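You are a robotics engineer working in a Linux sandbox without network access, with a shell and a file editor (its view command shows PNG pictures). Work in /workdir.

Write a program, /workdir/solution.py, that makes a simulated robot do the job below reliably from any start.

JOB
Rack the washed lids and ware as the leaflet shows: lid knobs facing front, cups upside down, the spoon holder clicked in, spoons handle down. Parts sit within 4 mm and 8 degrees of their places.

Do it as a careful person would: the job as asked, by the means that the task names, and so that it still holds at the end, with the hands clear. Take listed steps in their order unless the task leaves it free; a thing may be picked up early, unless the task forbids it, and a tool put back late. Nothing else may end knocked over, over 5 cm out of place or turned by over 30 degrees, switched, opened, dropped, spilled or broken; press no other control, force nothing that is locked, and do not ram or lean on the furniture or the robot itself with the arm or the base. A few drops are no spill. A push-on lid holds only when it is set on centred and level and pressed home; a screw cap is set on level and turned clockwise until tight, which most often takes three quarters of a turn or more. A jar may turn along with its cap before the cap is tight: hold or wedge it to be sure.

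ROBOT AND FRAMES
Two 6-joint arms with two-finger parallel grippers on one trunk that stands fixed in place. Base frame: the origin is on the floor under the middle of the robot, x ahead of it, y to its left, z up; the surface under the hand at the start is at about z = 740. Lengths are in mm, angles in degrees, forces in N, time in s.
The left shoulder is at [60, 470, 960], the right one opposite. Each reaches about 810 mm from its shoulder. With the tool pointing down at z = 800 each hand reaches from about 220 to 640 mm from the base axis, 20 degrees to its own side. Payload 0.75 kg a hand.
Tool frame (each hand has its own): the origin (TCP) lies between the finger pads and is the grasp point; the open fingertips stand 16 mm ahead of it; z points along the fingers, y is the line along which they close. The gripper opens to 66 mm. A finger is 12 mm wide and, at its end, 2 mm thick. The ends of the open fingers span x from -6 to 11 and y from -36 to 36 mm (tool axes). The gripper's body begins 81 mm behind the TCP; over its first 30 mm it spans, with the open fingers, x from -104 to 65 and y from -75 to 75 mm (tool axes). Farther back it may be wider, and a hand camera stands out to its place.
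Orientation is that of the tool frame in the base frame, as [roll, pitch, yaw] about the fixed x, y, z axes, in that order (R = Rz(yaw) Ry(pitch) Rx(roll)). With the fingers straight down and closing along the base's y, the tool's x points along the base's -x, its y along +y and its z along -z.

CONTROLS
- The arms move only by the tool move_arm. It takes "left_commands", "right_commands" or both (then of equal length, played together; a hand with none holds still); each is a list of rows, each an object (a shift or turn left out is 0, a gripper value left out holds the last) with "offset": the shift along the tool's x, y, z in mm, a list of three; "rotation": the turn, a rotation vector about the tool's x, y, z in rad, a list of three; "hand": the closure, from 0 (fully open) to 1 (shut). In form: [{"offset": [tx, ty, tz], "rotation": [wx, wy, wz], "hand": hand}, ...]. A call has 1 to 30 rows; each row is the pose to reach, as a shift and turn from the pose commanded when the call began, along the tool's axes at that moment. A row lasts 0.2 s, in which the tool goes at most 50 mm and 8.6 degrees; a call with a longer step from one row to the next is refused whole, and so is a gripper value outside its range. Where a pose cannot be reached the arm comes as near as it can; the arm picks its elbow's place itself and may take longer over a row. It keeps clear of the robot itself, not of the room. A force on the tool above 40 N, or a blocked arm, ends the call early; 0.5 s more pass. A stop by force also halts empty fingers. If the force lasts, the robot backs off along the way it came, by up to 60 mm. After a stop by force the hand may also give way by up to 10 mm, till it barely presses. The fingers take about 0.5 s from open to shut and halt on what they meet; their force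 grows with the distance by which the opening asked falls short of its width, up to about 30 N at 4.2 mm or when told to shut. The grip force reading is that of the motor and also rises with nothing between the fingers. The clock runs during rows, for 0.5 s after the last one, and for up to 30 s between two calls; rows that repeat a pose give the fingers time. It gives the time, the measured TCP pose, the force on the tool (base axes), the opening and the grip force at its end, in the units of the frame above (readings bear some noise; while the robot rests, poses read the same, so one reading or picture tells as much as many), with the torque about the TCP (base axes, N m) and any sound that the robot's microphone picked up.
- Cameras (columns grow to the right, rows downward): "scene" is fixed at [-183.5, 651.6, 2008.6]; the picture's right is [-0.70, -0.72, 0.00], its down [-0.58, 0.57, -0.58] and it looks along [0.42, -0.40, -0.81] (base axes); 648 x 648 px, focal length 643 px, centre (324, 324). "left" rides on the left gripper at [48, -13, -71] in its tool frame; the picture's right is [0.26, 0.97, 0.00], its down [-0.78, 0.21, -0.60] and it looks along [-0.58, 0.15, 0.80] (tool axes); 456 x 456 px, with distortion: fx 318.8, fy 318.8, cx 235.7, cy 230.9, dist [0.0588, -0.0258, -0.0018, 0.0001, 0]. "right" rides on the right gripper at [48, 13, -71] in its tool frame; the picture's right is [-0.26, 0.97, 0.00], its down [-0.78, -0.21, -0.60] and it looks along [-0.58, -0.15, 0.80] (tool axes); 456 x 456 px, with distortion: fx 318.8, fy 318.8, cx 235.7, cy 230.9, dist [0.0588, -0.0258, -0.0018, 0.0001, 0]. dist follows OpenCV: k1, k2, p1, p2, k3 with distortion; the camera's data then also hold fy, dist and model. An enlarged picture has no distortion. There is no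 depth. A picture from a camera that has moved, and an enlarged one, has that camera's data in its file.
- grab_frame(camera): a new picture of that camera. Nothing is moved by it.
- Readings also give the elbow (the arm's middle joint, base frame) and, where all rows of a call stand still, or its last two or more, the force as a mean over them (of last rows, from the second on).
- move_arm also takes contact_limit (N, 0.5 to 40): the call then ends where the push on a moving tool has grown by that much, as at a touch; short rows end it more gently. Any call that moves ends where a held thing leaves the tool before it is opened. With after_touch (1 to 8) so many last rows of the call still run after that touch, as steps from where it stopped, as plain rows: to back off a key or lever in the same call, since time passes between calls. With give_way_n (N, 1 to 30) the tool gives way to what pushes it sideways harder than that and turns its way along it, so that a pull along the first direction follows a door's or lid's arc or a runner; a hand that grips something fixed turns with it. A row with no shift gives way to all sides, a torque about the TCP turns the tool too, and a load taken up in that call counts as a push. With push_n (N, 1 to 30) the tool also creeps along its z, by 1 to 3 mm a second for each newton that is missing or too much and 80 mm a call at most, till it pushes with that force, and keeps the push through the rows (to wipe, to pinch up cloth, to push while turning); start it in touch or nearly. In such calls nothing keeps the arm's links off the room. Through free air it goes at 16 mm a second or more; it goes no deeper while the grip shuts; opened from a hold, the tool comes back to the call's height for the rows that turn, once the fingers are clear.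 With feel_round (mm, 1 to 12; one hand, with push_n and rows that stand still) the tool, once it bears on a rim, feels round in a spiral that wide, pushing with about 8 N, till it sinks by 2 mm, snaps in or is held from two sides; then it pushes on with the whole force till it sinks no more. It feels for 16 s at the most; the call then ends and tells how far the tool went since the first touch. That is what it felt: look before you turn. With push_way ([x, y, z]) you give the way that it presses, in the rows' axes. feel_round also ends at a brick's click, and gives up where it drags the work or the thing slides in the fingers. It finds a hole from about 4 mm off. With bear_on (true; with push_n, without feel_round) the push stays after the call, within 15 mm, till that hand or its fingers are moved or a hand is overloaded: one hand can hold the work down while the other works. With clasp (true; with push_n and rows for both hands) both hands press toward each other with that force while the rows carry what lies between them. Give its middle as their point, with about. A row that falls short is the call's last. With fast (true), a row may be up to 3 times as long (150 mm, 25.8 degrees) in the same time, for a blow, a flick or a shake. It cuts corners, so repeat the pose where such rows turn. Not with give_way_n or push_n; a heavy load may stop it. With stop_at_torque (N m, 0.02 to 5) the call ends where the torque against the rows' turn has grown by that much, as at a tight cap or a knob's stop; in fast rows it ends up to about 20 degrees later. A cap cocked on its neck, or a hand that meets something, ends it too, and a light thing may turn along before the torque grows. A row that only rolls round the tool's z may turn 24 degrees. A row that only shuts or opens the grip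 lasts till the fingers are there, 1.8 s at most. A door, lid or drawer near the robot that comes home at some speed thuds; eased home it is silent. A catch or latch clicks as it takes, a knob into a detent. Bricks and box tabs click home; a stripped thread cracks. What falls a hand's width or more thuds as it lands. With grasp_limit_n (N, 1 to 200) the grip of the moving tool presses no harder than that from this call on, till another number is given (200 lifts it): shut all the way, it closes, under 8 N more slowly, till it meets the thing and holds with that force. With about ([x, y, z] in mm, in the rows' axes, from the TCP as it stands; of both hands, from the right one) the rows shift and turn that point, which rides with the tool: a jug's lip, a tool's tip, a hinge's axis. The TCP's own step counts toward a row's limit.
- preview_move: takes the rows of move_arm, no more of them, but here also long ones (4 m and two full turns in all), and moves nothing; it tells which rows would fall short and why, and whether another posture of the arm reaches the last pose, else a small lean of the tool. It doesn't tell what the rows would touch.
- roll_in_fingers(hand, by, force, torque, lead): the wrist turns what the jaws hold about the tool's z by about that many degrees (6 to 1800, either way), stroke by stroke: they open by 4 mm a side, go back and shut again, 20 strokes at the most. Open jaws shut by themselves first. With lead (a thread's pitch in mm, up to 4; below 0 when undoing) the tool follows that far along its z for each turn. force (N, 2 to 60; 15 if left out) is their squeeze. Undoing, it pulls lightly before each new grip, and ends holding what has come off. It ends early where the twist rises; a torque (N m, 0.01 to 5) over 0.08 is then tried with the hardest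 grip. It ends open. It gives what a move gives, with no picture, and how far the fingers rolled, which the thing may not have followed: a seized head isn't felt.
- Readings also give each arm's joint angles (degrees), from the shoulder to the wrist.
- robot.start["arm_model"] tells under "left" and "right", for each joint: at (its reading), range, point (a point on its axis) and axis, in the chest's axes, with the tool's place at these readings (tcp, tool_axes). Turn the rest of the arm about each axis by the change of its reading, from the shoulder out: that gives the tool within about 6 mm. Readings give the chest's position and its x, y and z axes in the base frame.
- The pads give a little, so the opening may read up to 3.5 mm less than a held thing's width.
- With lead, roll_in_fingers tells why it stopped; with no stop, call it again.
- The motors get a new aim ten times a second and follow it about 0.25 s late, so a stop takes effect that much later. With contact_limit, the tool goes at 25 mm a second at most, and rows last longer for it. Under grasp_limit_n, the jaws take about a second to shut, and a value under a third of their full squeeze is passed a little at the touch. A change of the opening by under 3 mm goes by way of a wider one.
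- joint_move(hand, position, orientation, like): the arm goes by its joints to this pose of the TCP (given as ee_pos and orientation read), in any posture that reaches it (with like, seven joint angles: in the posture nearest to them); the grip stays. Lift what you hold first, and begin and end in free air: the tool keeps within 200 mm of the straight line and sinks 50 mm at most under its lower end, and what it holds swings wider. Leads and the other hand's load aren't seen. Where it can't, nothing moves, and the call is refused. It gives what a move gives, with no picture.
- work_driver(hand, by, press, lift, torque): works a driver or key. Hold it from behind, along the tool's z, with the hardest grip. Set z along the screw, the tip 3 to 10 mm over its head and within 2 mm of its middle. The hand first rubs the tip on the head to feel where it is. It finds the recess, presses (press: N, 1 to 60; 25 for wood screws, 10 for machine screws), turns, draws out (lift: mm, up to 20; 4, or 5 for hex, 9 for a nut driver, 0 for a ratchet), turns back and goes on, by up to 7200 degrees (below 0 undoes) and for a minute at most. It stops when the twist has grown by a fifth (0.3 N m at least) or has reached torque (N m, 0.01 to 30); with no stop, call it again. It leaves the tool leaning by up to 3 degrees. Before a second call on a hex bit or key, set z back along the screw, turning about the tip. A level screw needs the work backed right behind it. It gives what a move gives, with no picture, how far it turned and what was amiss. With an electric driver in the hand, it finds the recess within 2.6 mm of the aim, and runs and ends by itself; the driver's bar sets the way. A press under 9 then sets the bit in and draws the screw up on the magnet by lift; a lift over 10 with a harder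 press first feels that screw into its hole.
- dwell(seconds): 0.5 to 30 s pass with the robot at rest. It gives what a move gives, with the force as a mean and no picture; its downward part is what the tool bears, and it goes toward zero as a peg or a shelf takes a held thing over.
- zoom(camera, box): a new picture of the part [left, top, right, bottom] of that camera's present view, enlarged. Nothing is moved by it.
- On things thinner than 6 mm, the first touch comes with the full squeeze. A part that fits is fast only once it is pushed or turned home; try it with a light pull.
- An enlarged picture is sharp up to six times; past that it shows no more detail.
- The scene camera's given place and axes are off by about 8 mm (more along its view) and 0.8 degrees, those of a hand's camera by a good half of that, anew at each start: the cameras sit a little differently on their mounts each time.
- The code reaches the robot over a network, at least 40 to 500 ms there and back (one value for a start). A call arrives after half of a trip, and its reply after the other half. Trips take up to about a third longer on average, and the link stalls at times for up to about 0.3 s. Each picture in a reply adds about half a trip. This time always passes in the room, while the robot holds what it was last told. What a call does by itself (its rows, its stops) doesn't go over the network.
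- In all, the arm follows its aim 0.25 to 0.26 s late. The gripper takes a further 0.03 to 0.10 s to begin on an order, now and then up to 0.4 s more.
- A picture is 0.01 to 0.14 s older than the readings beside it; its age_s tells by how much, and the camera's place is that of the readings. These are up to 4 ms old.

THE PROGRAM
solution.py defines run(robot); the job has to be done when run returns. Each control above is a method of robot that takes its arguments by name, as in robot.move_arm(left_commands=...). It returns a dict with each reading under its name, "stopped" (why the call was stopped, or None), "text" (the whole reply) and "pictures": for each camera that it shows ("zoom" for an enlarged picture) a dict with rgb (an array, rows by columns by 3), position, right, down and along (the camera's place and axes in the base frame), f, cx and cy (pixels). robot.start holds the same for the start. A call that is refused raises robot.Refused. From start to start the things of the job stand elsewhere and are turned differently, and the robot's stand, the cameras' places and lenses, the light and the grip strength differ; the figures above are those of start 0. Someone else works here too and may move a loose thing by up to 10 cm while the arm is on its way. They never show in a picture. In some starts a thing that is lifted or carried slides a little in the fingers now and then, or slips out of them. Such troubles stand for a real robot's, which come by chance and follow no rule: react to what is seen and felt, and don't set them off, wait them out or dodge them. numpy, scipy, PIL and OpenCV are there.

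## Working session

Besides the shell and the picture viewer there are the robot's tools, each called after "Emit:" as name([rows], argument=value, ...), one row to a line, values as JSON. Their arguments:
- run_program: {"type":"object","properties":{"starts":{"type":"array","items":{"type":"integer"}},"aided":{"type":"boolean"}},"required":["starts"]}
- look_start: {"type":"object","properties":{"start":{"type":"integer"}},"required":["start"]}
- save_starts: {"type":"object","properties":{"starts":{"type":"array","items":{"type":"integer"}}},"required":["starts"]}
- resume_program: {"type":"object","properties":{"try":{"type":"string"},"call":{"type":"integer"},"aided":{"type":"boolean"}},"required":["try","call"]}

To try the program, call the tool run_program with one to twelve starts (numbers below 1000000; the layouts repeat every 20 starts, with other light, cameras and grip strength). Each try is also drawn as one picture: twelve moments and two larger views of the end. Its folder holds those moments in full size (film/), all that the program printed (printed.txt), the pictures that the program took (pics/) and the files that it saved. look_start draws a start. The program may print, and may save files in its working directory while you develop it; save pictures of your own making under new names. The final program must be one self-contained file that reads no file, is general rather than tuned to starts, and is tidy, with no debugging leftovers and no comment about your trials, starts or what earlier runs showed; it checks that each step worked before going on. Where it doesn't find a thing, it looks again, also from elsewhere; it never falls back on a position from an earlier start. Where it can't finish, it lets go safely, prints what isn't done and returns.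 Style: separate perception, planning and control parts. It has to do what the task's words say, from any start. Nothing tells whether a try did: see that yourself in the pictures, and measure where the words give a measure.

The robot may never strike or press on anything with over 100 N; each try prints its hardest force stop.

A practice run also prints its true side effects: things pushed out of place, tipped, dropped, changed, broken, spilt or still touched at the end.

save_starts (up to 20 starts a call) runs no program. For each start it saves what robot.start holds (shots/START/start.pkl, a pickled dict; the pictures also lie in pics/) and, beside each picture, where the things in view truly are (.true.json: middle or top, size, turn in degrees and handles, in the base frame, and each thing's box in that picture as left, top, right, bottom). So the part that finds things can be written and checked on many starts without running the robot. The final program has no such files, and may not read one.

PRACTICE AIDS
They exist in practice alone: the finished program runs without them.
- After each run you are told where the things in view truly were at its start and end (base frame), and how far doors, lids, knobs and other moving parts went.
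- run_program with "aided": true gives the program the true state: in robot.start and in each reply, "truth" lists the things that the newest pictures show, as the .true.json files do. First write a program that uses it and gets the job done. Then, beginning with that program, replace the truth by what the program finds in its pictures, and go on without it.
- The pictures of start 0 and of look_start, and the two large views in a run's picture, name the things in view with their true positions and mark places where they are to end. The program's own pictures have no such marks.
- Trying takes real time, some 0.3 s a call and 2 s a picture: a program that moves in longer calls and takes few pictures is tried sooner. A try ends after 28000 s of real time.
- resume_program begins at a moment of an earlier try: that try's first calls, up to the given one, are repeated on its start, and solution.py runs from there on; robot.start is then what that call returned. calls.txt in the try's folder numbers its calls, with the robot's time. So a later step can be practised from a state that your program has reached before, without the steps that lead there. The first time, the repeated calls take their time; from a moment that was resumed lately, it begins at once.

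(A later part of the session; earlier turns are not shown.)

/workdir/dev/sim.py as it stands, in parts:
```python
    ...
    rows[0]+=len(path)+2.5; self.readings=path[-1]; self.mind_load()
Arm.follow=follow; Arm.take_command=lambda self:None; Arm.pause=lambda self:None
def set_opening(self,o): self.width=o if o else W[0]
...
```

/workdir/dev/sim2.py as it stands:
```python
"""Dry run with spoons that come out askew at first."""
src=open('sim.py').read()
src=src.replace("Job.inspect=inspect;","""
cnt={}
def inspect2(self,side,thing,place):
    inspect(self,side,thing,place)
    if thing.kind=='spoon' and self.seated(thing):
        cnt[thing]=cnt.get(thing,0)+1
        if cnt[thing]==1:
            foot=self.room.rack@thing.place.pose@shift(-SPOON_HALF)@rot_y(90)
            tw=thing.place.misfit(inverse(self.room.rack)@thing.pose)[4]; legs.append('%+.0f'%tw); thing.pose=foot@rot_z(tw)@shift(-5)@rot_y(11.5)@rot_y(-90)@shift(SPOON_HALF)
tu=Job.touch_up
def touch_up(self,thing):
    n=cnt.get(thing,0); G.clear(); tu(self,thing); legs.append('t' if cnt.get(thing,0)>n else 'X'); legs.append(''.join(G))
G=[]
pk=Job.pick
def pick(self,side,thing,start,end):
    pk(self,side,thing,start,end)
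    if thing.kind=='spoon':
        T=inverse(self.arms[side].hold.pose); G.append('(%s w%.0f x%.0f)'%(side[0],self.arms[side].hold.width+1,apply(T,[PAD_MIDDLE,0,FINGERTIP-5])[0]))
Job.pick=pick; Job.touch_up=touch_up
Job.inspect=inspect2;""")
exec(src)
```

```bash
cd /workdir/dev && sed -i 's/^Arm.follow=follow;/lib.is_still=lambda *a:True\nArm.follow=follow;/' sim.py && grep -n "def let_down" -A26 ../solution.py; grep -n "def convincing" -A14 ../solution.py; grep -n "def take" -A16 ../solution.py; (timeout 200 python3 sim2.py 0 2>&1| tail -3) & (timeout 200 python3 sim2.py 7 2>&1| tail -3); wait
```

```text
1794:    def let_down(self, tool, heights, points, most_lag=HELD_UP):
1795-        """Goes down through heights over a tool pose, steering at each, and gives the height at which it ends or is held up."""
1796-        self.snapped = False
1797-        for height in heights:
1798-            self.follow(self.body.solve(shift(z=height) @ tool, loosely=True)[None])
1799-            lag = self.miss(shift(z=height) @ tool, points)[:, 2].mean()
1800-            if lag > most_lag or self.snapped:
1801-                break
1802-            self.steer(shift(z=height + lag * (0.2 if height > 4 else 1.0)) @ tool)
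1803-        return height + lag
1804-
1805-    def bed(self, tool, height, points, tolerance=0.7):
1806-        """Aims at a height over a tool pose that makes the load bear lightly, and shifts it till it is right over that pose."""
1807-        for attempt in range(10):
1808-            self.follow(self.body.solve(shift(z=height) @ tool, loosely=True)[None])
1809-            miss = self.miss(tool, points).mean(0)
1810-            if norm(miss[:2]) < tolerance * max(1, attempt / 4) or self.snapped:
1811-                break
1812-            self.steer(shift(z=miss[2]) @ tool)
1813-        return miss[2]
1814-
1815-    def ease(self):
1816-        """Stops pressing: brings the aim back to where the arm stands."""
1817-        self.push, self.trim = np.zeros(6), np.zeros(6)
1818-        self.follow(self.joints[None])
1819-
1820-    def pause(self):
994:def convincing(kind, fit, margin=0.0, least_seen=0.45):
995-    return bool(fit.seen > least_seen and fit.support > LEAST_SUPPORT.get(kind, USUAL_SUPPORT) + margin)
996-
997-
998-def is_gone(kind, pose, views, others):
999-    """Whether some views ought to show a standing thing at a pose, and do not."""
1000-    fit = fit_resting(kind, pose, views, others, search=False)
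1001-    return fit.seen > 0.6 and not convincing(kind, fit, -0.1)
1002-
1003-
1004-def is_still(kind, pose, views, others):
1005-    """Whether a thing has kept a pose, as far as some views show."""
1006-    fit = Fit(SHAPES[kind], pose, [1.5, 1.5, 1.5, 0, 0, 0], views, others, search=False)
1007-    return fit.seen < 0.25 or convincing(kind, fit, -0.05, 0.0)
1008-
1709:    def take_command(self):
1710-        """Gives the arm an aim where it stands, so that later rows have a known pose to count from."""
1711-        self.push, self.trim = np.zeros(6), np.zeros(6)
1712-        aim = self.lead(self.joints, self.push)
1713-        pose, sign = shoulder_pose(self.side) @ tool_pose(aim), MIRROR[self.side]
1714-        self.read(order(
1715-            self.robot, "joint_move", hand=self.side, position=pose[:3, 3].tolist(),
1716-            orientation=(Rotation.from_matrix(pose[:3, :3]).as_euler("xyz") / DEG).tolist(),
1717-            like=[float(a) for a in (sign * aim[0], aim[1], 0, aim[2], sign * aim[3], aim[4], sign * aim[5])]))
1718-        self.aim, self.adrift = aim, False
1719-
1720-    def play(self, aims):
1721-        """Sends joint aims, one for each row."""
1722-        for first in range(0, len(aims), 30):
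1723-            part = aims[first:first + 30]
1724-            twists = to_twist(inverse(tool_pose(self.aim)) @ tool_pose(part))
1725-            rows = [{"offset": t[:3].tolist(), "rotation": (t[3:] * DEG).tolist()} for t in twists]
--
1849:    def take(self, name, points=None, border=0.0, without=None):
1850-        """A view from a camera, enlarged to some points with a border of so many millimetres if they are given."""
1851-        camera = self.camera(name, without)
1852-        half = np.inf
1853-        if points is not None:
1854-            pixels = np.clip(camera.project(points), 0, camera.size)
1855-            half = max(np.ptp(pixels, axis=0).max() / 2 + border * camera.focal / norm(points.mean(0) - camera.eye), camera.size[0] / 11)
1856-        if half < 0.42 * camera.size[0]:
1857-            middle = np.clip((pixels.min(0) + pixels.max(0)) / 2, half + 1, camera.size - half - 1).astype(int)
1858-            box = [int(v) for v in np.r_[middle - int(half), middle + int(half)]]
1859-            picture = order(self.robot, "zoom", camera=name, box=box)["pictures"]["zoom"]
1860-        else:
1861-            picture = order(self.robot, "grab_frame", camera=name)["pictures"][name]
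1862-        if name == "scene":
1863-            return View(picture, self.scene_pose, camera.blockers)
1864-        arm = self.arms[name]
1865-        arm.readings = nearest_joints(inverse(shoulder_pose(name)) @ camera_pose(picture) @ inverse(camera_mount(name)), arm.readings)
--
2279:    def take_aim(self, side, goal, station, views, free):
2280-        """Measures anew how a thing is held. That has to be known before it goes in, and to leave the hand room at its goal."""
2281-        arm, hold = self.arms[side], self.arms[side].hold
2282-        planned = goal @ inverse(hold.pose)
2283-        if not self.check_grip(side, views, free) and free:
2284-            if not self.check_grip(side, self.watch(side, hold.thing, [planned, planned @ shift(z=-BACK_OFF)], views)):
2285-                self.put_away(side)
2286-                raise Setback(f"the {hold.thing.kind} was not seen in the {side} hand")
2287-        tool = goal @ inverse(hold.pose)
2288-        if abs(to_twist(inverse(planned) @ tool)).max() > 4 and station.crowding(arm.body, tool, hold.width, hold.opening) == np.inf:
2289-            raise Setback(f"the {hold.thing.kind} has slid in the {side} hand")
2290-
2291-    def seen_caught(self, side, place, strictly):
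2292-        """Whether the holder has caught on its bracket and given way in the fingers, which the arm does not feel."""
2293-        thing = self.arms[side].thing
2294-        if not place or thing.kind != "holder":
2295-            return False
All the ware is in the rack.
0 14 pl:R la:L me:L sm:L ho:R sp:R+3t(r w26 x50) sp:R-0t(r w8 x18) sp:R-0t(r w8 x18) sp:R-0t(r w8 x10) tu:L tu:L tu:L bo:R bo:R | rows 3897 pics 205 cpu 24
All the ware is in the rack.
7 14 pl:R la:L me:L sm:L ho:R sp:R+3t(r w26 x50) sp:R+0t(r w8 x18) sp:R-0t(r w8 x18) sp:R-0t(r w8 x10) tu:L.R tu:L.R tu:L bo:R bo:R | rows 4456 pics 225 cpu 28
```

Emit:
run_program(starts=[310,311,312,313,314,315], aided=false)

```text
start 310: the program ran to its end; ended at 2024 s after 991 calls; force stops 0; side effects: none; picture: runs/035_start310/film.png
truly, at the start (base frame, mm): draining rack middle [471.0, 50.0, 786.0], turned -88.0 degrees; side plate middle [586.0, -269.0, 752.0], turned -90.0 degrees; large pot lid middle [563.0, 372.0, 771.0], turned -90.0 degrees; medium pot lid middle [375.0, 362.0, 770.0], turned -90.0 degrees; small pot lid middle [365.0, 530.0, 769.0], turned -90.0 degrees; tea tumbler middle [749.0, 336.0, 782.0], turned -117.0 degrees; tea tumbler middle [725.0, 523.0, 782.0], turned 2.0 degrees; chutney bowl middle [467.0, -458.0, 761.0], turned -123.0 degrees; chutney bowl middle [396.0, -555.0, 757.0], turned 157.0 degrees; dessert spoon middle [350.0, -256.0, 754.0], turned -90.0 degrees; dessert spoon middle [393.0, -256.0, 754.0], turned -90.0 degrees; dessert spoon middle [436.0, -256.0, 754.0], turned -90.0 degrees; dessert spoon middle [479.0, -256.0, 754.0], turned -90.0 degrees; spoon holder middle [590.0, -435.0, 777.0], turned 0.0 degrees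; orange tray middle [500.0, -335.0, 747.0], turned -90.0 degrees; red tray middle [475.0, 440.0, 745.0], turned -90.0 degrees
truly, at the end (base frame, mm): draining rack middle [471.0, 51.0, 786.0], turned -88.0 degrees; side plate middle [585.0, 143.0, 846.0], turned 92.0 degrees; large pot lid middle [487.0, 140.0, 841.0], turned -85.0 degrees; medium pot lid middle [423.0, 136.0, 827.0], turned -87.0 degrees; small pot lid middle [359.0, 134.0, 812.0], turned -73.0 degrees; tea tumbler middle [450.0, -88.0, 796.0], turned -118.0 degrees; tea tumbler middle [526.0, 1.0, 796.0], turned 19.0 degrees; tea tumbler middle [529.0, -85.0, 796.0], turned 12.0 degrees; chutney bowl middle [373.0, -93.0, 771.0], turned -26.0 degrees; chutney bowl middle [370.0, -6.0, 771.0], turned 160.0 degrees; dessert spoon middle [599.0, 12.0, 832.0], turned 10.0 degrees; dessert spoon middle [599.0, -24.0, 832.0], turned 2.0 degrees; dessert spoon middle [600.0, -60.0, 832.0], turned -3.0 degrees; dessert spoon middle [602.0, -96.0, 832.0], turned 2.0 degrees; spoon holder middle [592.0, -42.0, 787.0], turned 92.0 degrees; red tray middle [475.0, 440.0, 745.0], turned -90.0 degrees
Trouble: the spoon has slipped out of the right hand.
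All the ware is in the rack.
The large lid in slot 2 leans by 10 degrees.
The medium lid in slot 3 leans by 12 degrees.
The small lid in slot 4 leans by 15 degrees.
The spoon in tube 1 leans by 9 degrees.

start 311: the program ran to its end; ended at 2090 s after 1135 calls; force stops 0; side effects: none; picture: runs/035_start311/film.png
truly, at the start (base frame, mm): draining rack middle [521.0, -32.0, 786.0], turned -89.0 degrees; side plate middle [636.0, -369.0, 752.0], turned -90.0 degrees; large pot lid middle [622.0, 289.0, 771.0], turned -91.0 degrees; medium pot lid middle [434.0, 282.0, 770.0], turned -91.0 degrees; small pot lid middle [427.0, 450.0, 769.0], turned -91.0 degrees; tea tumbler middle [671.0, 427.0, 786.0], turned -91.0 degrees; tea tumbler middle [602.0, 472.0, 786.0], turned -91.0 degrees; tea tumbler middle [531.0, 418.0, 786.0], turned -91.0 degrees; chutney bowl middle [577.0, -660.0, 757.0], turned 166.0 degrees; chutney bowl middle [497.0, -475.0, 761.0], turned 95.0 degrees; dessert spoon middle [400.0, -356.0, 754.0], turned -90.0 degrees; dessert spoon middle [443.0, -356.0, 754.0], turned -90.0 degrees; dessert spoon middle [486.0, -356.0, 754.0], turned -90.0 degrees; dessert spoon middle [529.0, -356.0, 754.0], turned -90.0 degrees; spoon holder middle [657.0, -553.0, 777.0], turned -21.0 degrees; orange tray middle [550.0, -435.0, 747.0], turned -90.0 degrees
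truly, at the end (base frame, mm): draining rack middle [521.0, -32.0, 786.0], turned -89.0 degrees; side plate middle [637.0, 59.0, 846.0], turned 90.0 degrees; large pot lid middle [539.0, 56.0, 841.0], turned 73.0 degrees; medium pot lid middle [475.0, 55.0, 827.0], turned -89.0 degrees; small pot lid middle [411.0, 54.0, 812.0], turned -88.0 degrees; tea tumbler middle [495.0, -170.0, 796.0], turned -77.0 degrees; tea tumbler middle [575.0, -168.0, 796.0], turned 17.0 degrees; tea tumbler middle [575.0, -82.0, 796.0], turned 73.0 degrees; chutney bowl middle [421.0, -171.0, 771.0], turned -102.0 degrees; chutney bowl middle [418.0, -85.0, 771.0], turned 95.0 degrees; dessert spoon middle [648.0, -74.0, 831.0], turned -4.0 degrees; dessert spoon middle [648.0, -108.0, 832.0], turned -2.0 degrees; dessert spoon middle [648.0, -145.0, 832.0], turned 3.0 degrees; dessert spoon middle [648.0, -181.0, 832.0], turned -3.0 degrees; spoon holder middle [640.0, -127.0, 787.0], turned 91.0 degrees
Trouble: the spoon is not where it was.
Trouble: the tumbler has slipped out of the left hand.
Trouble: the tumbler has slipped out of the right hand.
All the ware is in the rack.
The large lid in slot 2 leans by 10 degrees.
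The medium lid in slot 3 leans by 12 degrees.
The small lid in slot 4 leans by 15 degrees.
The spoon in tube 1 leans by 11 degrees.

start 312: the program ran to its end; ended at 1970 s after 1193 calls; force stops 0; side effects: none; picture: runs/035_start312/film.png
truly, at the start (base frame, mm): draining rack middle [466.0, 37.0, 786.0], turned -91.0 degrees; side plate middle [586.0, -269.0, 752.0], turned -90.0 degrees; large pot lid middle [582.0, 385.0, 771.0], turned -89.0 degrees; medium pot lid middle [394.0, 372.0, 770.0], turned -89.0 degrees; small pot lid middle [382.0, 540.0, 769.0], turned -89.0 degrees; tea tumbler middle [628.0, 523.0, 786.0], turned -89.0 degrees; tea tumbler middle [557.0, 567.0, 786.0], turned -89.0 degrees; tea tumbler middle [762.0, 447.0, 782.0], turned -152.0 degrees; chutney bowl middle [450.0, -431.0, 761.0], turned -152.0 degrees; chutney bowl middle [660.0, -536.0, 757.0], turned 97.0 degrees; dessert spoon middle [350.0, -256.0, 754.0], turned -90.0 degrees; dessert spoon middle [393.0, -256.0, 754.0], turned -90.0 degrees; dessert spoon middle [436.0, -256.0, 754.0], turned -90.0 degrees; dessert spoon middle [479.0, -256.0, 754.0], turned -90.0 degrees; spoon holder middle [590.0, -435.0, 777.0], turned 0.0 degrees; orange tray middle [500.0, -335.0, 747.0], turned -90.0 degrees
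truly, at the end (base frame, mm): draining rack middle [465.0, 38.0, 786.0], turned -91.0 degrees; side plate middle [583.0, 124.0, 846.0], turned -70.0 degrees; large pot lid middle [486.0, 125.0, 840.0], turned -84.0 degrees; medium pot lid middle [422.0, 127.0, 827.0], turned -91.0 degrees; small pot lid middle [358.0, 127.0, 812.0], turned -91.0 degrees; tea tumbler middle [516.0, -101.0, 796.0], turned -58.0 degrees; tea tumbler middle [518.0, -16.0, 796.0], turned 0.0 degrees; tea tumbler middle [436.0, -99.0, 796.0], turned 140.0 degrees; chutney bowl middle [363.0, -13.0, 771.0], turned -158.0 degrees; chutney bowl middle [362.0, -99.0, 771.0], turned 113.0 degrees; dessert spoon middle [591.0, -8.0, 832.0], turned 1.0 degrees; dessert spoon middle [590.0, -42.0, 832.0], turned 4.0 degrees; dessert spoon middle [590.0, -80.0, 832.0], turned -3.0 degrees; dessert spoon middle [589.0, -116.0, 833.0], turned 0.0 degrees; spoon holder middle [581.0, -62.0, 787.0], turned 89.0 degrees
Trouble: the small lid has slipped out of the left hand.
Trouble: the spoon has slid in the right hand.
All the ware is in the rack.
The large lid in slot 2 leans by 10 degrees.
The medium lid in slot 3 leans by 12 degrees.
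The small lid in slot 4 leans by 15 degrees.

start 313: the program ran to its end; ended at 252 s after 109 calls; force stops 0; side effects: none; picture: runs/035_start313/film.png
truly, at the start (base frame, mm): draining rack middle [514.0, -98.0, 786.0], turned -93.0 degrees; side plate middle [660.0, -430.0, 752.0], turned -92.0 degrees; large pot lid middle [662.0, 228.0, 771.0], turned -91.0 degrees; medium pot lid middle [474.0, 222.0, 770.0], turned -91.0 degrees; small pot lid middle [468.0, 390.0, 769.0], turned -91.0 degrees; tea tumbler middle [717.0, 375.0, 786.0], turned 157.0 degrees; tea tumbler middle [632.0, 493.0, 782.0], turned 74.0 degrees; tea tumbler middle [619.0, 386.0, 786.0], turned -96.0 degrees; chutney bowl middle [486.0, -623.0, 761.0], turned -100.0 degrees; chutney bowl middle [517.0, -537.0, 761.0], turned 118.0 degrees; dessert spoon middle [425.0, -409.0, 754.0], turned -92.0 degrees; dessert spoon middle [468.0, -410.0, 754.0], turned -92.0 degrees; dessert spoon middle [511.0, -412.0, 754.0], turned -92.0 degrees; dessert spoon middle [554.0, -413.0, 754.0], turned -92.0 degrees; spoon holder middle [659.0, -596.0, 777.0], turned -2.0 degrees; orange tray middle [572.0, -493.0, 747.0], turned -92.0 degrees
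truly, at the end (base frame, mm): draining rack middle [514.0, -98.0, 786.0], turned -93.0 degrees; side plate middle [660.0, -430.0, 752.0], turned -92.0 degrees; large pot lid middle [662.0, 228.0, 771.0], turned -91.0 degrees; medium pot lid middle [474.0, 222.0, 770.0], turned -91.0 degrees; small pot lid middle [468.0, 390.0, 769.0], turned -91.0 degrees; tea tumbler middle [717.0, 375.0, 786.0], turned 157.0 degrees; tea tumbler middle [632.0, 493.0, 782.0], turned 74.0 degrees; tea tumbler middle [619.0, 386.0, 786.0], turned -96.0 degrees; dessert spoon middle [425.0, -409.0, 754.0], turned -92.0 degrees; dessert spoon middle [468.0, -410.0, 754.0], turned -92.0 degrees; dessert spoon middle [511.0, -412.0, 754.0], turned -92.0 degrees; dessert spoon middle [554.0, -413.0, 754.0], turned -92.0 degrees; spoon holder middle [659.0, -596.0, 777.0], turned -2.0 degrees; blue glass cloth middle [431.0, 577.0, 760.0], its own corners [[472.0, 515.0, 753.0], [401.0, 553.0, 741.0], [393.0, 618.0, 741.0], [487.0, 590.0, 757.0]], 21% lying open
Trouble: the left hand does not see the rack well enough.
Trouble: the left hand does not see the rack well enough.
Given up: the left hand does not see the rack well enough.
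Not done: plate in slot 1, large lid in slot 2, medium lid in slot 3, small lid in slot 4, holder in seat, spoon in tube 1, spoon in tube 2, spoon in tube 3, spoon in tube 4, tumbler in tall peg 1, tumbler in tall peg 2, tumbler in tall peg 3, bowl in short peg 1, bowl in short peg 2.

start 314: the program ran to its end; ended at 1571 s after 901 calls; force stops 0; side effects: none; picture: runs/035_start314/film.png
truly, at the start (base frame, mm): draining rack middle [453.0, -45.0, 786.0], turned -90.0 degrees; side plate middle [586.0, -369.0, 752.0], turned -90.0 degrees; large pot lid middle [576.0, 279.0, 771.0], turned -91.0 degrees; medium pot lid middle [387.0, 273.0, 770.0], turned -91.0 degrees; small pot lid middle [381.0, 441.0, 769.0], turned -91.0 degrees; tea tumbler middle [736.0, 281.0, 782.0], turned -123.0 degrees; tea tumbler middle [556.0, 463.0, 786.0], turned -91.0 degrees; tea tumbler middle [485.0, 409.0, 786.0], turned -91.0 degrees; chutney bowl middle [432.0, -674.0, 757.0], turned 123.0 degrees; chutney bowl middle [426.0, -498.0, 761.0], turned -136.0 degrees; dessert spoon middle [350.0, -356.0, 754.0], turned -90.0 degrees; dessert spoon middle [393.0, -356.0, 754.0], turned -90.0 degrees; dessert spoon middle [436.0, -356.0, 754.0], turned -90.0 degrees; dessert spoon middle [479.0, -356.0, 754.0], turned -90.0 degrees; spoon holder middle [590.0, -535.0, 777.0], turned 0.0 degrees; red tray middle [489.0, 349.0, 745.0], turned -91.0 degrees
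truly, at the end (base frame, mm): draining rack middle [452.0, -45.0, 786.0], turned -90.0 degrees; side plate middle [569.0, 43.0, 846.0], turned 88.0 degrees; large pot lid middle [472.0, 43.0, 841.0], turned 23.0 degrees; medium pot lid middle [408.0, 42.0, 827.0], turned -88.0 degrees; small pot lid middle [343.0, 43.0, 813.0], turned -80.0 degrees; tea tumbler middle [425.0, -182.0, 796.0], turned -150.0 degrees; tea tumbler middle [505.0, -182.0, 796.0], turned -93.0 degrees; tea tumbler middle [504.0, -97.0, 796.0], turned 107.0 degrees; chutney bowl middle [351.0, -184.0, 771.0], turned -110.0 degrees; chutney bowl middle [350.0, -98.0, 771.0], turned -136.0 degrees; dessert spoon middle [578.0, -88.0, 832.0], turned -9.0 degrees; dessert spoon middle [578.0, -123.0, 832.0], turned 4.0 degrees; dessert spoon middle [578.0, -161.0, 832.0], turned 1.0 degrees; dessert spoon middle [578.0, -196.0, 832.0], turned 1.0 degrees; spoon holder middle [570.0, -142.0, 787.0], turned 90.0 degrees
All the ware is in the rack.
The large lid in slot 2 leans by 10 degrees.
The medium lid in slot 3 leans by 12 degrees.
The small lid in slot 4 leans by 15 degrees.

start 315: the program ran to its end; ended at 201 s after 73 calls; force stops 3, the hardest at 40 N; side effects: none; picture: runs/035_start315/film.png
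truly, at the start (base frame, mm): draining rack middle [509.0, -199.0, 786.0], turned -87.0 degrees; side plate middle [657.0, -549.0, 752.0], turned -95.0 degrees; large pot lid middle [638.0, 117.0, 771.0], turned -90.0 degrees; medium pot lid middle [450.0, 107.0, 770.0], turned -90.0 degrees; small pot lid middle [440.0, 275.0, 769.0], turned -90.0 degrees; tea tumbler middle [696.0, 271.0, 786.0], turned -7.0 degrees; tea tumbler middle [659.0, 384.0, 782.0], turned -87.0 degrees; tea tumbler middle [545.0, 245.0, 786.0], turned -90.0 degrees; chutney bowl middle [463.0, -728.0, 761.0], turned 147.0 degrees; chutney bowl middle [340.0, -627.0, 757.0], turned -15.0 degrees; dessert spoon middle [423.0, -513.0, 754.0], turned -95.0 degrees; dessert spoon middle [466.0, -517.0, 754.0], turned -95.0 degrees; dessert spoon middle [509.0, -521.0, 754.0], turned -95.0 degrees; dessert spoon middle [552.0, -525.0, 754.0], turned -95.0 degrees; spoon holder middle [645.0, -714.0, 777.0], turned -5.0 degrees; red tray middle [550.0, 185.0, 745.0], turned -90.0 degrees
truly, at the end (base frame, mm): draining rack middle [509.0, -199.0, 786.0], turned -87.0 degrees; side plate middle [657.0, -549.0, 752.0], turned -95.0 degrees; large pot lid middle [638.0, 117.0, 771.0], turned -90.0 degrees; medium pot lid middle [450.0, 107.0, 770.0], turned -90.0 degrees; small pot lid middle [440.0, 275.0, 769.0], turned -90.0 degrees; tea tumbler middle [696.0, 271.0, 786.0], turned -7.0 degrees; tea tumbler middle [659.0, 384.0, 782.0], turned -87.0 degrees; tea tumbler middle [545.0, 245.0, 786.0], turned -90.0 degrees; chutney bowl middle [463.0, -728.0, 761.0], turned 147.0 degrees; chutney bowl middle [340.0, -627.0, 757.0], turned -15.0 degrees; dessert spoon middle [423.0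, -513.0, 754.0], turned -95.0 degrees; dessert spoon middle [466.0, -517.0, 754.0], turned -95.0 degrees; dessert spoon middle [509.0, -521.0, 754.0], turned -95.0 degrees; dessert spoon middle [552.0, -525.0, 754.0], turned -95.0 degrees; spoon holder middle [645.0, -714.0, 777.0], turned -5.0 degrees
Trouble: the left arm was stopped: stopped in row 7 (left hand): the force on the tool passed its limit at 40 N (the readings are from after the stop); the commanded pose is now the measured one.
Trouble: the left arm was stopped: stopped in row 6 (left hand): the force on the tool passed its limit at 40 N (the readings are from after the stop); the commanded pose is now the measured one.
Given up: the left arm was stopped: stopped in row 6 (left hand): the force on the tool passed its limit at 40 N (the readings are from after the stop); the commanded pose is now the measured one.
Not done: plate in slot 1, large lid in slot 2, medium lid in slot 3, small lid in slot 4, holder in seat, spoon in tube 1, spoon in tube 2, spoon in tube 3, spoon in tube 4, tumbler in tall peg 1, tumbler in tall peg 2, tumbler in tall peg 3, bowl in short peg 1, bowl in short peg 2.
```

```bash
cd /workdir; cat runs/035_start315/calls.txt | cut -c1-170 | tail -50; ls runs/035_start313/pics | head -60
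```

```text
24 74.6 s grab_frame
25 81.5 s move_arm
26 82.6 s move_arm
27 82.7 s grab_frame
28 88.3 s move_arm
29 91.8 s move_arm
30 92.0 s grab_frame
31 99.4 s move_arm
32 101.5 s move_arm
33 101.6 s grab_frame
34 108.8 s move_arm
35 115.5 s move_arm
36 115.6 s grab_frame
37 122.6 s move_arm
38 123.9 s move_arm
39 124.0 s grab_frame
40 129.0 s move_arm
41 129.1 s grab_frame
42 136.3 s move_arm
43 138.2 s move_arm
44 138.3 s grab_frame
45 145.4 s move_arm
46 147.2 s move_arm
47 147.4 s grab_frame
48 153.2 s move_arm
49 153.3 s grab_frame
50 159.8 s move_arm
51 159.9 s grab_frame
52 166.9 s move_arm
53 170.2 s move_arm
54 170.3 s zoom
55 175.0 s move_arm
56 175.2 s zoom
57 177.6 s move_arm
58 178.7 s dwell
59 179.8 s dwell
60 180.8 s joint_move
61 183.0 s move_arm
62 185.1 s move_arm
63 185.3 s zoom
64 187.7 s move_arm
65 188.9 s dwell
66 190.1 s dwell
67 191.2 s joint_move
68 193.6 s move_arm
69 195.9 s move_arm
70 196.1 s zoom
71 198.3 s move_arm
72 199.2 s joint_move
73 200.8 s move_arm
000_left.json
000_left.png
000_right.json
000_right.png
000_scene.json
000_scene.png
007_zoom.json
007_zoom.png
010_left.json
010_left.png
012_left.json
012_left.png
015_left.json
015_left.png
018_left.json
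018_left.png
021_left.json
021_left.png
023_left.json
023_left.png
026_left.json
026_left.png
029_left.json
029_left.png
031_left.json
031_left.png
034_left.json
034_left.png
037_left.json
037_left.png
039_left.json
039_left.png
042_left.json
042_left.png
044_left.json
044_left.png
047_left.json
047_left.png
049_left.json
049_left.png
057_left.json
057_left.png
060_left.json
060_left.png
063_left.json
063_left.png
065_left.json
065_left.png
068_left.json
068_left.png
070_left.json
070_left.png
073_left.json
073_left.png
075_left.json
075_left.png
078_left.json
078_left.png
080_left.json
080_left.png
```

```bash
cd /workdir; grep -n "^class Job" solution.py; sed -n 1878,2062p solution.py
```

```text
2193:class Job(Cell):
MOST_SETBACKS = 12  # after so many a thing is left where it is
TROUBLES = (Setback, ValueError, cv2.error)  # a step that did not work, or a picture or a posture that makes no sense


class Cell:
    """The robot in its room: moves that keep clear of things, and looks at them."""

    def __init__(self, robot):
        self.calibration, self.room = Calibration(), Room()
        self.arms = {side: Arm(robot, side, self.calibration) for side in SIDES}
        self.cameras = Cameras(robot, self.calibration, self.arms)
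        self.inspection = []  # the views of what was let go last

    def obstacles(self, side):
        partner = self.arms[other(side)]
        return self.room.on_the_way() + partner.body.solids(partner.joints).grown(8)

    def go(self, side, joints, margin=28.0):
        """Takes an arm to a posture, with less of a margin only where there is no other way."""
        arm = self.arms[side]
        if np.isnan(joints).any():
            raise Setback(f"the {side} arm cannot reach that far")
        if travel_length(arm.joints, joints) > 10:
            paths = (plan_path(arm.body, arm.joints, joints, self.obstacles(side), share * margin) for share in (1.0, 0.6, 0.3))
            corners = next(filter(None, paths), None)
            if corners is None:
                raise Setback(f"the {side} arm finds no free way")
            arm.travel(corners)

    def rest(self, side, points):
        """Draws an arm back to where it hides least of some points from the scene camera."""
        arm, postures = self.arms[side], rest_postures(side)
        hidden = [arm.body.solids(joints).grown(15).hide(self.cameras.scene_pose[:3, 3], points).mean() for joints in postures]
        self.go(side, postures[np.argmin(hidden + travel_length(arm.joints, postures) / 20000)])

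    def work_area(self):
        """Points spread over the rack, or over where it may stand."""
        return RACK_REGION if self.room.rack is None else apply(self.room.rack, RACK_POINTS)

    def withdraw(self, side):
        """Takes a hand away from whatever it is near: a load goes straight up, empty fingers go back along themselves."""
        arm = self.arms[side]
        for _ in range(3):
            if arm.body.gap(arm.joints, self.obstacles(side)) < 12:
                arm.ease()
                line = arm.body.line(arm.tool, shift(z=28) @ arm.tool if arm.hold else arm.tool @ shift(z=-25))[1:]
                raised = arm.joints - np.outer([0.8, 1.6, 2.4], [0, 1, 0, 0, 0, 0])
                arm.follow(raised if np.isnan(line).any() else line)

    def recover(self, trouble):
        """After a step has gone wrong: finds out what the hands still hold, and gets them clear."""
        print(f"Trouble: {trouble}.")
        empty_first = sorted(SIDES, key=lambda side: bool(self.arms[side].hold))
        for step, side in itertools.product((self.feel, self.withdraw, self.stand_by), empty_first):
            try:
                step(side)
            except TROUBLES as further:
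                print(f"Trouble: {further}.")

    def feel(self, side):
        self.arms[side].pause()

    def stand_by(self, side):
        if not self.arms[side].hold:
            self.rest(side, self.work_area())

    def persist(self, step, *arguments):
        """Does a step, and tries again if it goes wrong."""
        for _ in range(2):
            try:
                return step(*arguments)
            except TROUBLES as trouble:
                self.recover(trouble)
        return step(*arguments)

    def find_rack(self):
        """Gives the rack a first rough place, from the scene camera or else from a hand."""
        for side in SIDES:
            self.rest(side, RACK_REGION)
        for name in ("scene",) + SIDES:
            if name != "scene":
                postures, _ = viewpoints(self.arms[name].body, RACK_REGION.mean(0), [480], [60, 75])
                self.go(name, postures[np.nanargmin(strain(postures))], 40.0)
            view = self.cameras.take(name, RACK_REGION if name == "scene" else None, 40)
            found = [rough_rack(shift(x, y), view) for x, y in grid([430, 550], [-260, -130, 0, 130])]
            pose = max(found, key=lambda pair: pair[0])[1]
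            fit = sight_rack(pose, view, 1.5 if name == "scene" else 8.0)
            if fit.support > 0.55 and fit.seen > 0.3:
                self.calibration.first_rack = self.room.rack = self.room.site = pose
                return
            if name != "scene":
                self.rest(name, RACK_REGION)
        raise Setback("the rack was not found")

    def calibrate(self, side):
        """Looks at the rack from many sides till the arm's errors are known."""
        arm, calibration = self.arms[side], self.calibration
        postures, _ = viewpoints(arm.body, apply(self.room.rack, [10, 20, 30]), [290, 370], [32, 48, 64, 80], [-100, -50, 0, 50, 100])
        postures = postures[strain(postures) < 0.5]
        postures = postures[np.random.default_rng(0).permutation(len(postures))[:160]]
        sightings = 0
        for _ in range(16):
            margin = 38.0 if sightings < 2 else 20.0
            obstacles = self.obstacles(side)
            for index in telling_postures(calibration, side, postures, arm.joints):
                camera = Camera(self.cameras.lenses[side], arm.body.tool(postures[index]) @ camera_mount(side),
                                ROBOT_TABLE + hand_solids(arm.width).moved(arm.body.tool(postures[index])))
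                if camera.sees(self.work_area()).mean() > 0.65 and arm.body.gap(postures[index], obstacles) > margin:
                    break
            else:
                break
            self.go(side, postures[index], max(margin, 28.0))
            postures = np.delete(postures, index, 0)
            view = self.cameras.take(side)
            fit = sight_rack(self.room.rack, view, np.clip(2.5 * calibration.doubt(side, arm.readings), 1.0, 15.0))
            if fit.support > 0.58:
                calibration.add(side, arm.readings, inverse(fit.pose) @ view.pose, fit.covariance)
                self.room.rack = self.room.site = calibration.rack()
                sightings += 1
            if sightings >= 9:
                break
        self.stand_by(side)
        if sightings < 5:
            raise Setback(f"the {side} hand does not see the rack well enough")

    def calibrate_scene_camera(self):
        view = self.cameras.take("scene", self.work_area(), 40)
        fit = sight_rack(self.room.rack, view, 3.0)
        self.cameras.scene_trusted = fit.support > 0.55 and fit.seen > 0.3
        if self.cameras.scene_trusted:
            self.cameras.scene_pose = self.room.rack @ inverse(fit.pose) @ view.pose

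    def overlook(self, side, points, distances, count=1, earlier=(), subject=None, keep_out=Solids(), zoom=True):
        """Views of some points from an arm's camera, each as clear and from as new a direction as can be."""
        arm, partner, target, views = self.arms[side], self.arms[other(side)], points.mean(0), []
        obstacles = self.obstacles(side) + keep_out.grown(18)
        if not arm.hold and arm.body.holding(FULL_OPENING).gap(arm.joints, obstacles) > 4:
            arm.set_opening(FULL_OPENING)
        postures, eyes = viewpoints(arm.body, target, distances, [25, 40, 54, 66, 78] if subject else [42, 54, 66, 78], [-35, 0, 35])
        ways, earlier = unit(eyes - target), [unit(view.eye - target) for view in earlier]
        screens = self.room.near_work([subject]) + partner.body.solids(partner.joints, partner.thing is not subject)
        for _ in range(count):
            likeness = np.max([abs(ways @ way) for way in earlier], 0) if earlier else 0.0
            costs = strain(postures) + travel_length(arm.joints, postures) / 4000 + norm(eyes - target, axis=1) / 800
            costs += 1.5 * likeness ** 3 + 2.0 * (likeness > 0.97) - (0.0 if subject else 0.8) * ways[:, 2]
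            index = clearest_view(arm.body, self.cameras.lenses[side], postures, costs, points, screens, obstacles, 24.0)
            if index is None:
                break
            self.go(side, postures[index])
            views.append(self.cameras.take(side, points if zoom else None, 35, subject))
            earlier.append(ways[index])
        return views

    def scene_views(self, points, border, subject=None):
        """The scene camera's view of some points, if it can see them."""
        if self.cameras.scene_trusted and self.cameras.camera("scene", subject).sees(points).mean() > 0.2:
            return [self.cameras.take("scene", points, border, subject)]
        return []

    def survey(self, side, kinds):
        """Finds what is still missing of some kinds of ware, on one side of the rack."""
        x0, x1, y0, y1 = SIDE_AREAS[side]
        points = apply(self.room.site, grid(np.linspace(x0, x1, 5), np.linspace(y0, y1, 5), [30]))
        self.rest(side, points)
        views = self.scene_views(points, 10)
        for parts in ((points[:15], points[10:]), (points[0::5], points[4::5], points[20:]), (points[1::5], points[3::5])):
            for part in parts:
                views += self.overlook(side, part, [340, 400], 2 if len(part) > 5 else 1, zoom=False)
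            chart = Chart(views, self.room.site @ shift(x0 - 60, y0 - 40), (x1 - x0 + 100, y1 - y0 + 80))
            for kind in filter(self.room.missing, kinds):
                self.room.things += [Thing(kind, pose) for pose in find_things(kind, self.room.missing(kind), chart, self.room.near_work())]
            if not any(map(self.room.missing, kinds)):
                break
        self.stand_by(side)

    def prepare(self):
        """Finds the rack, the robot's own errors and the ware."""
        self.persist(self.find_rack)
        for side in SIDES:
            self.persist(self.calibrate, side)
        self.calibrate_scene_camera()
        for side in SIDES:
            self.persist(self.survey, side, LIKELY_WARE[side])
        for side in SIDES:
            if any(map(self.room.missing, LIKELY_WARE[other(side)])):
```

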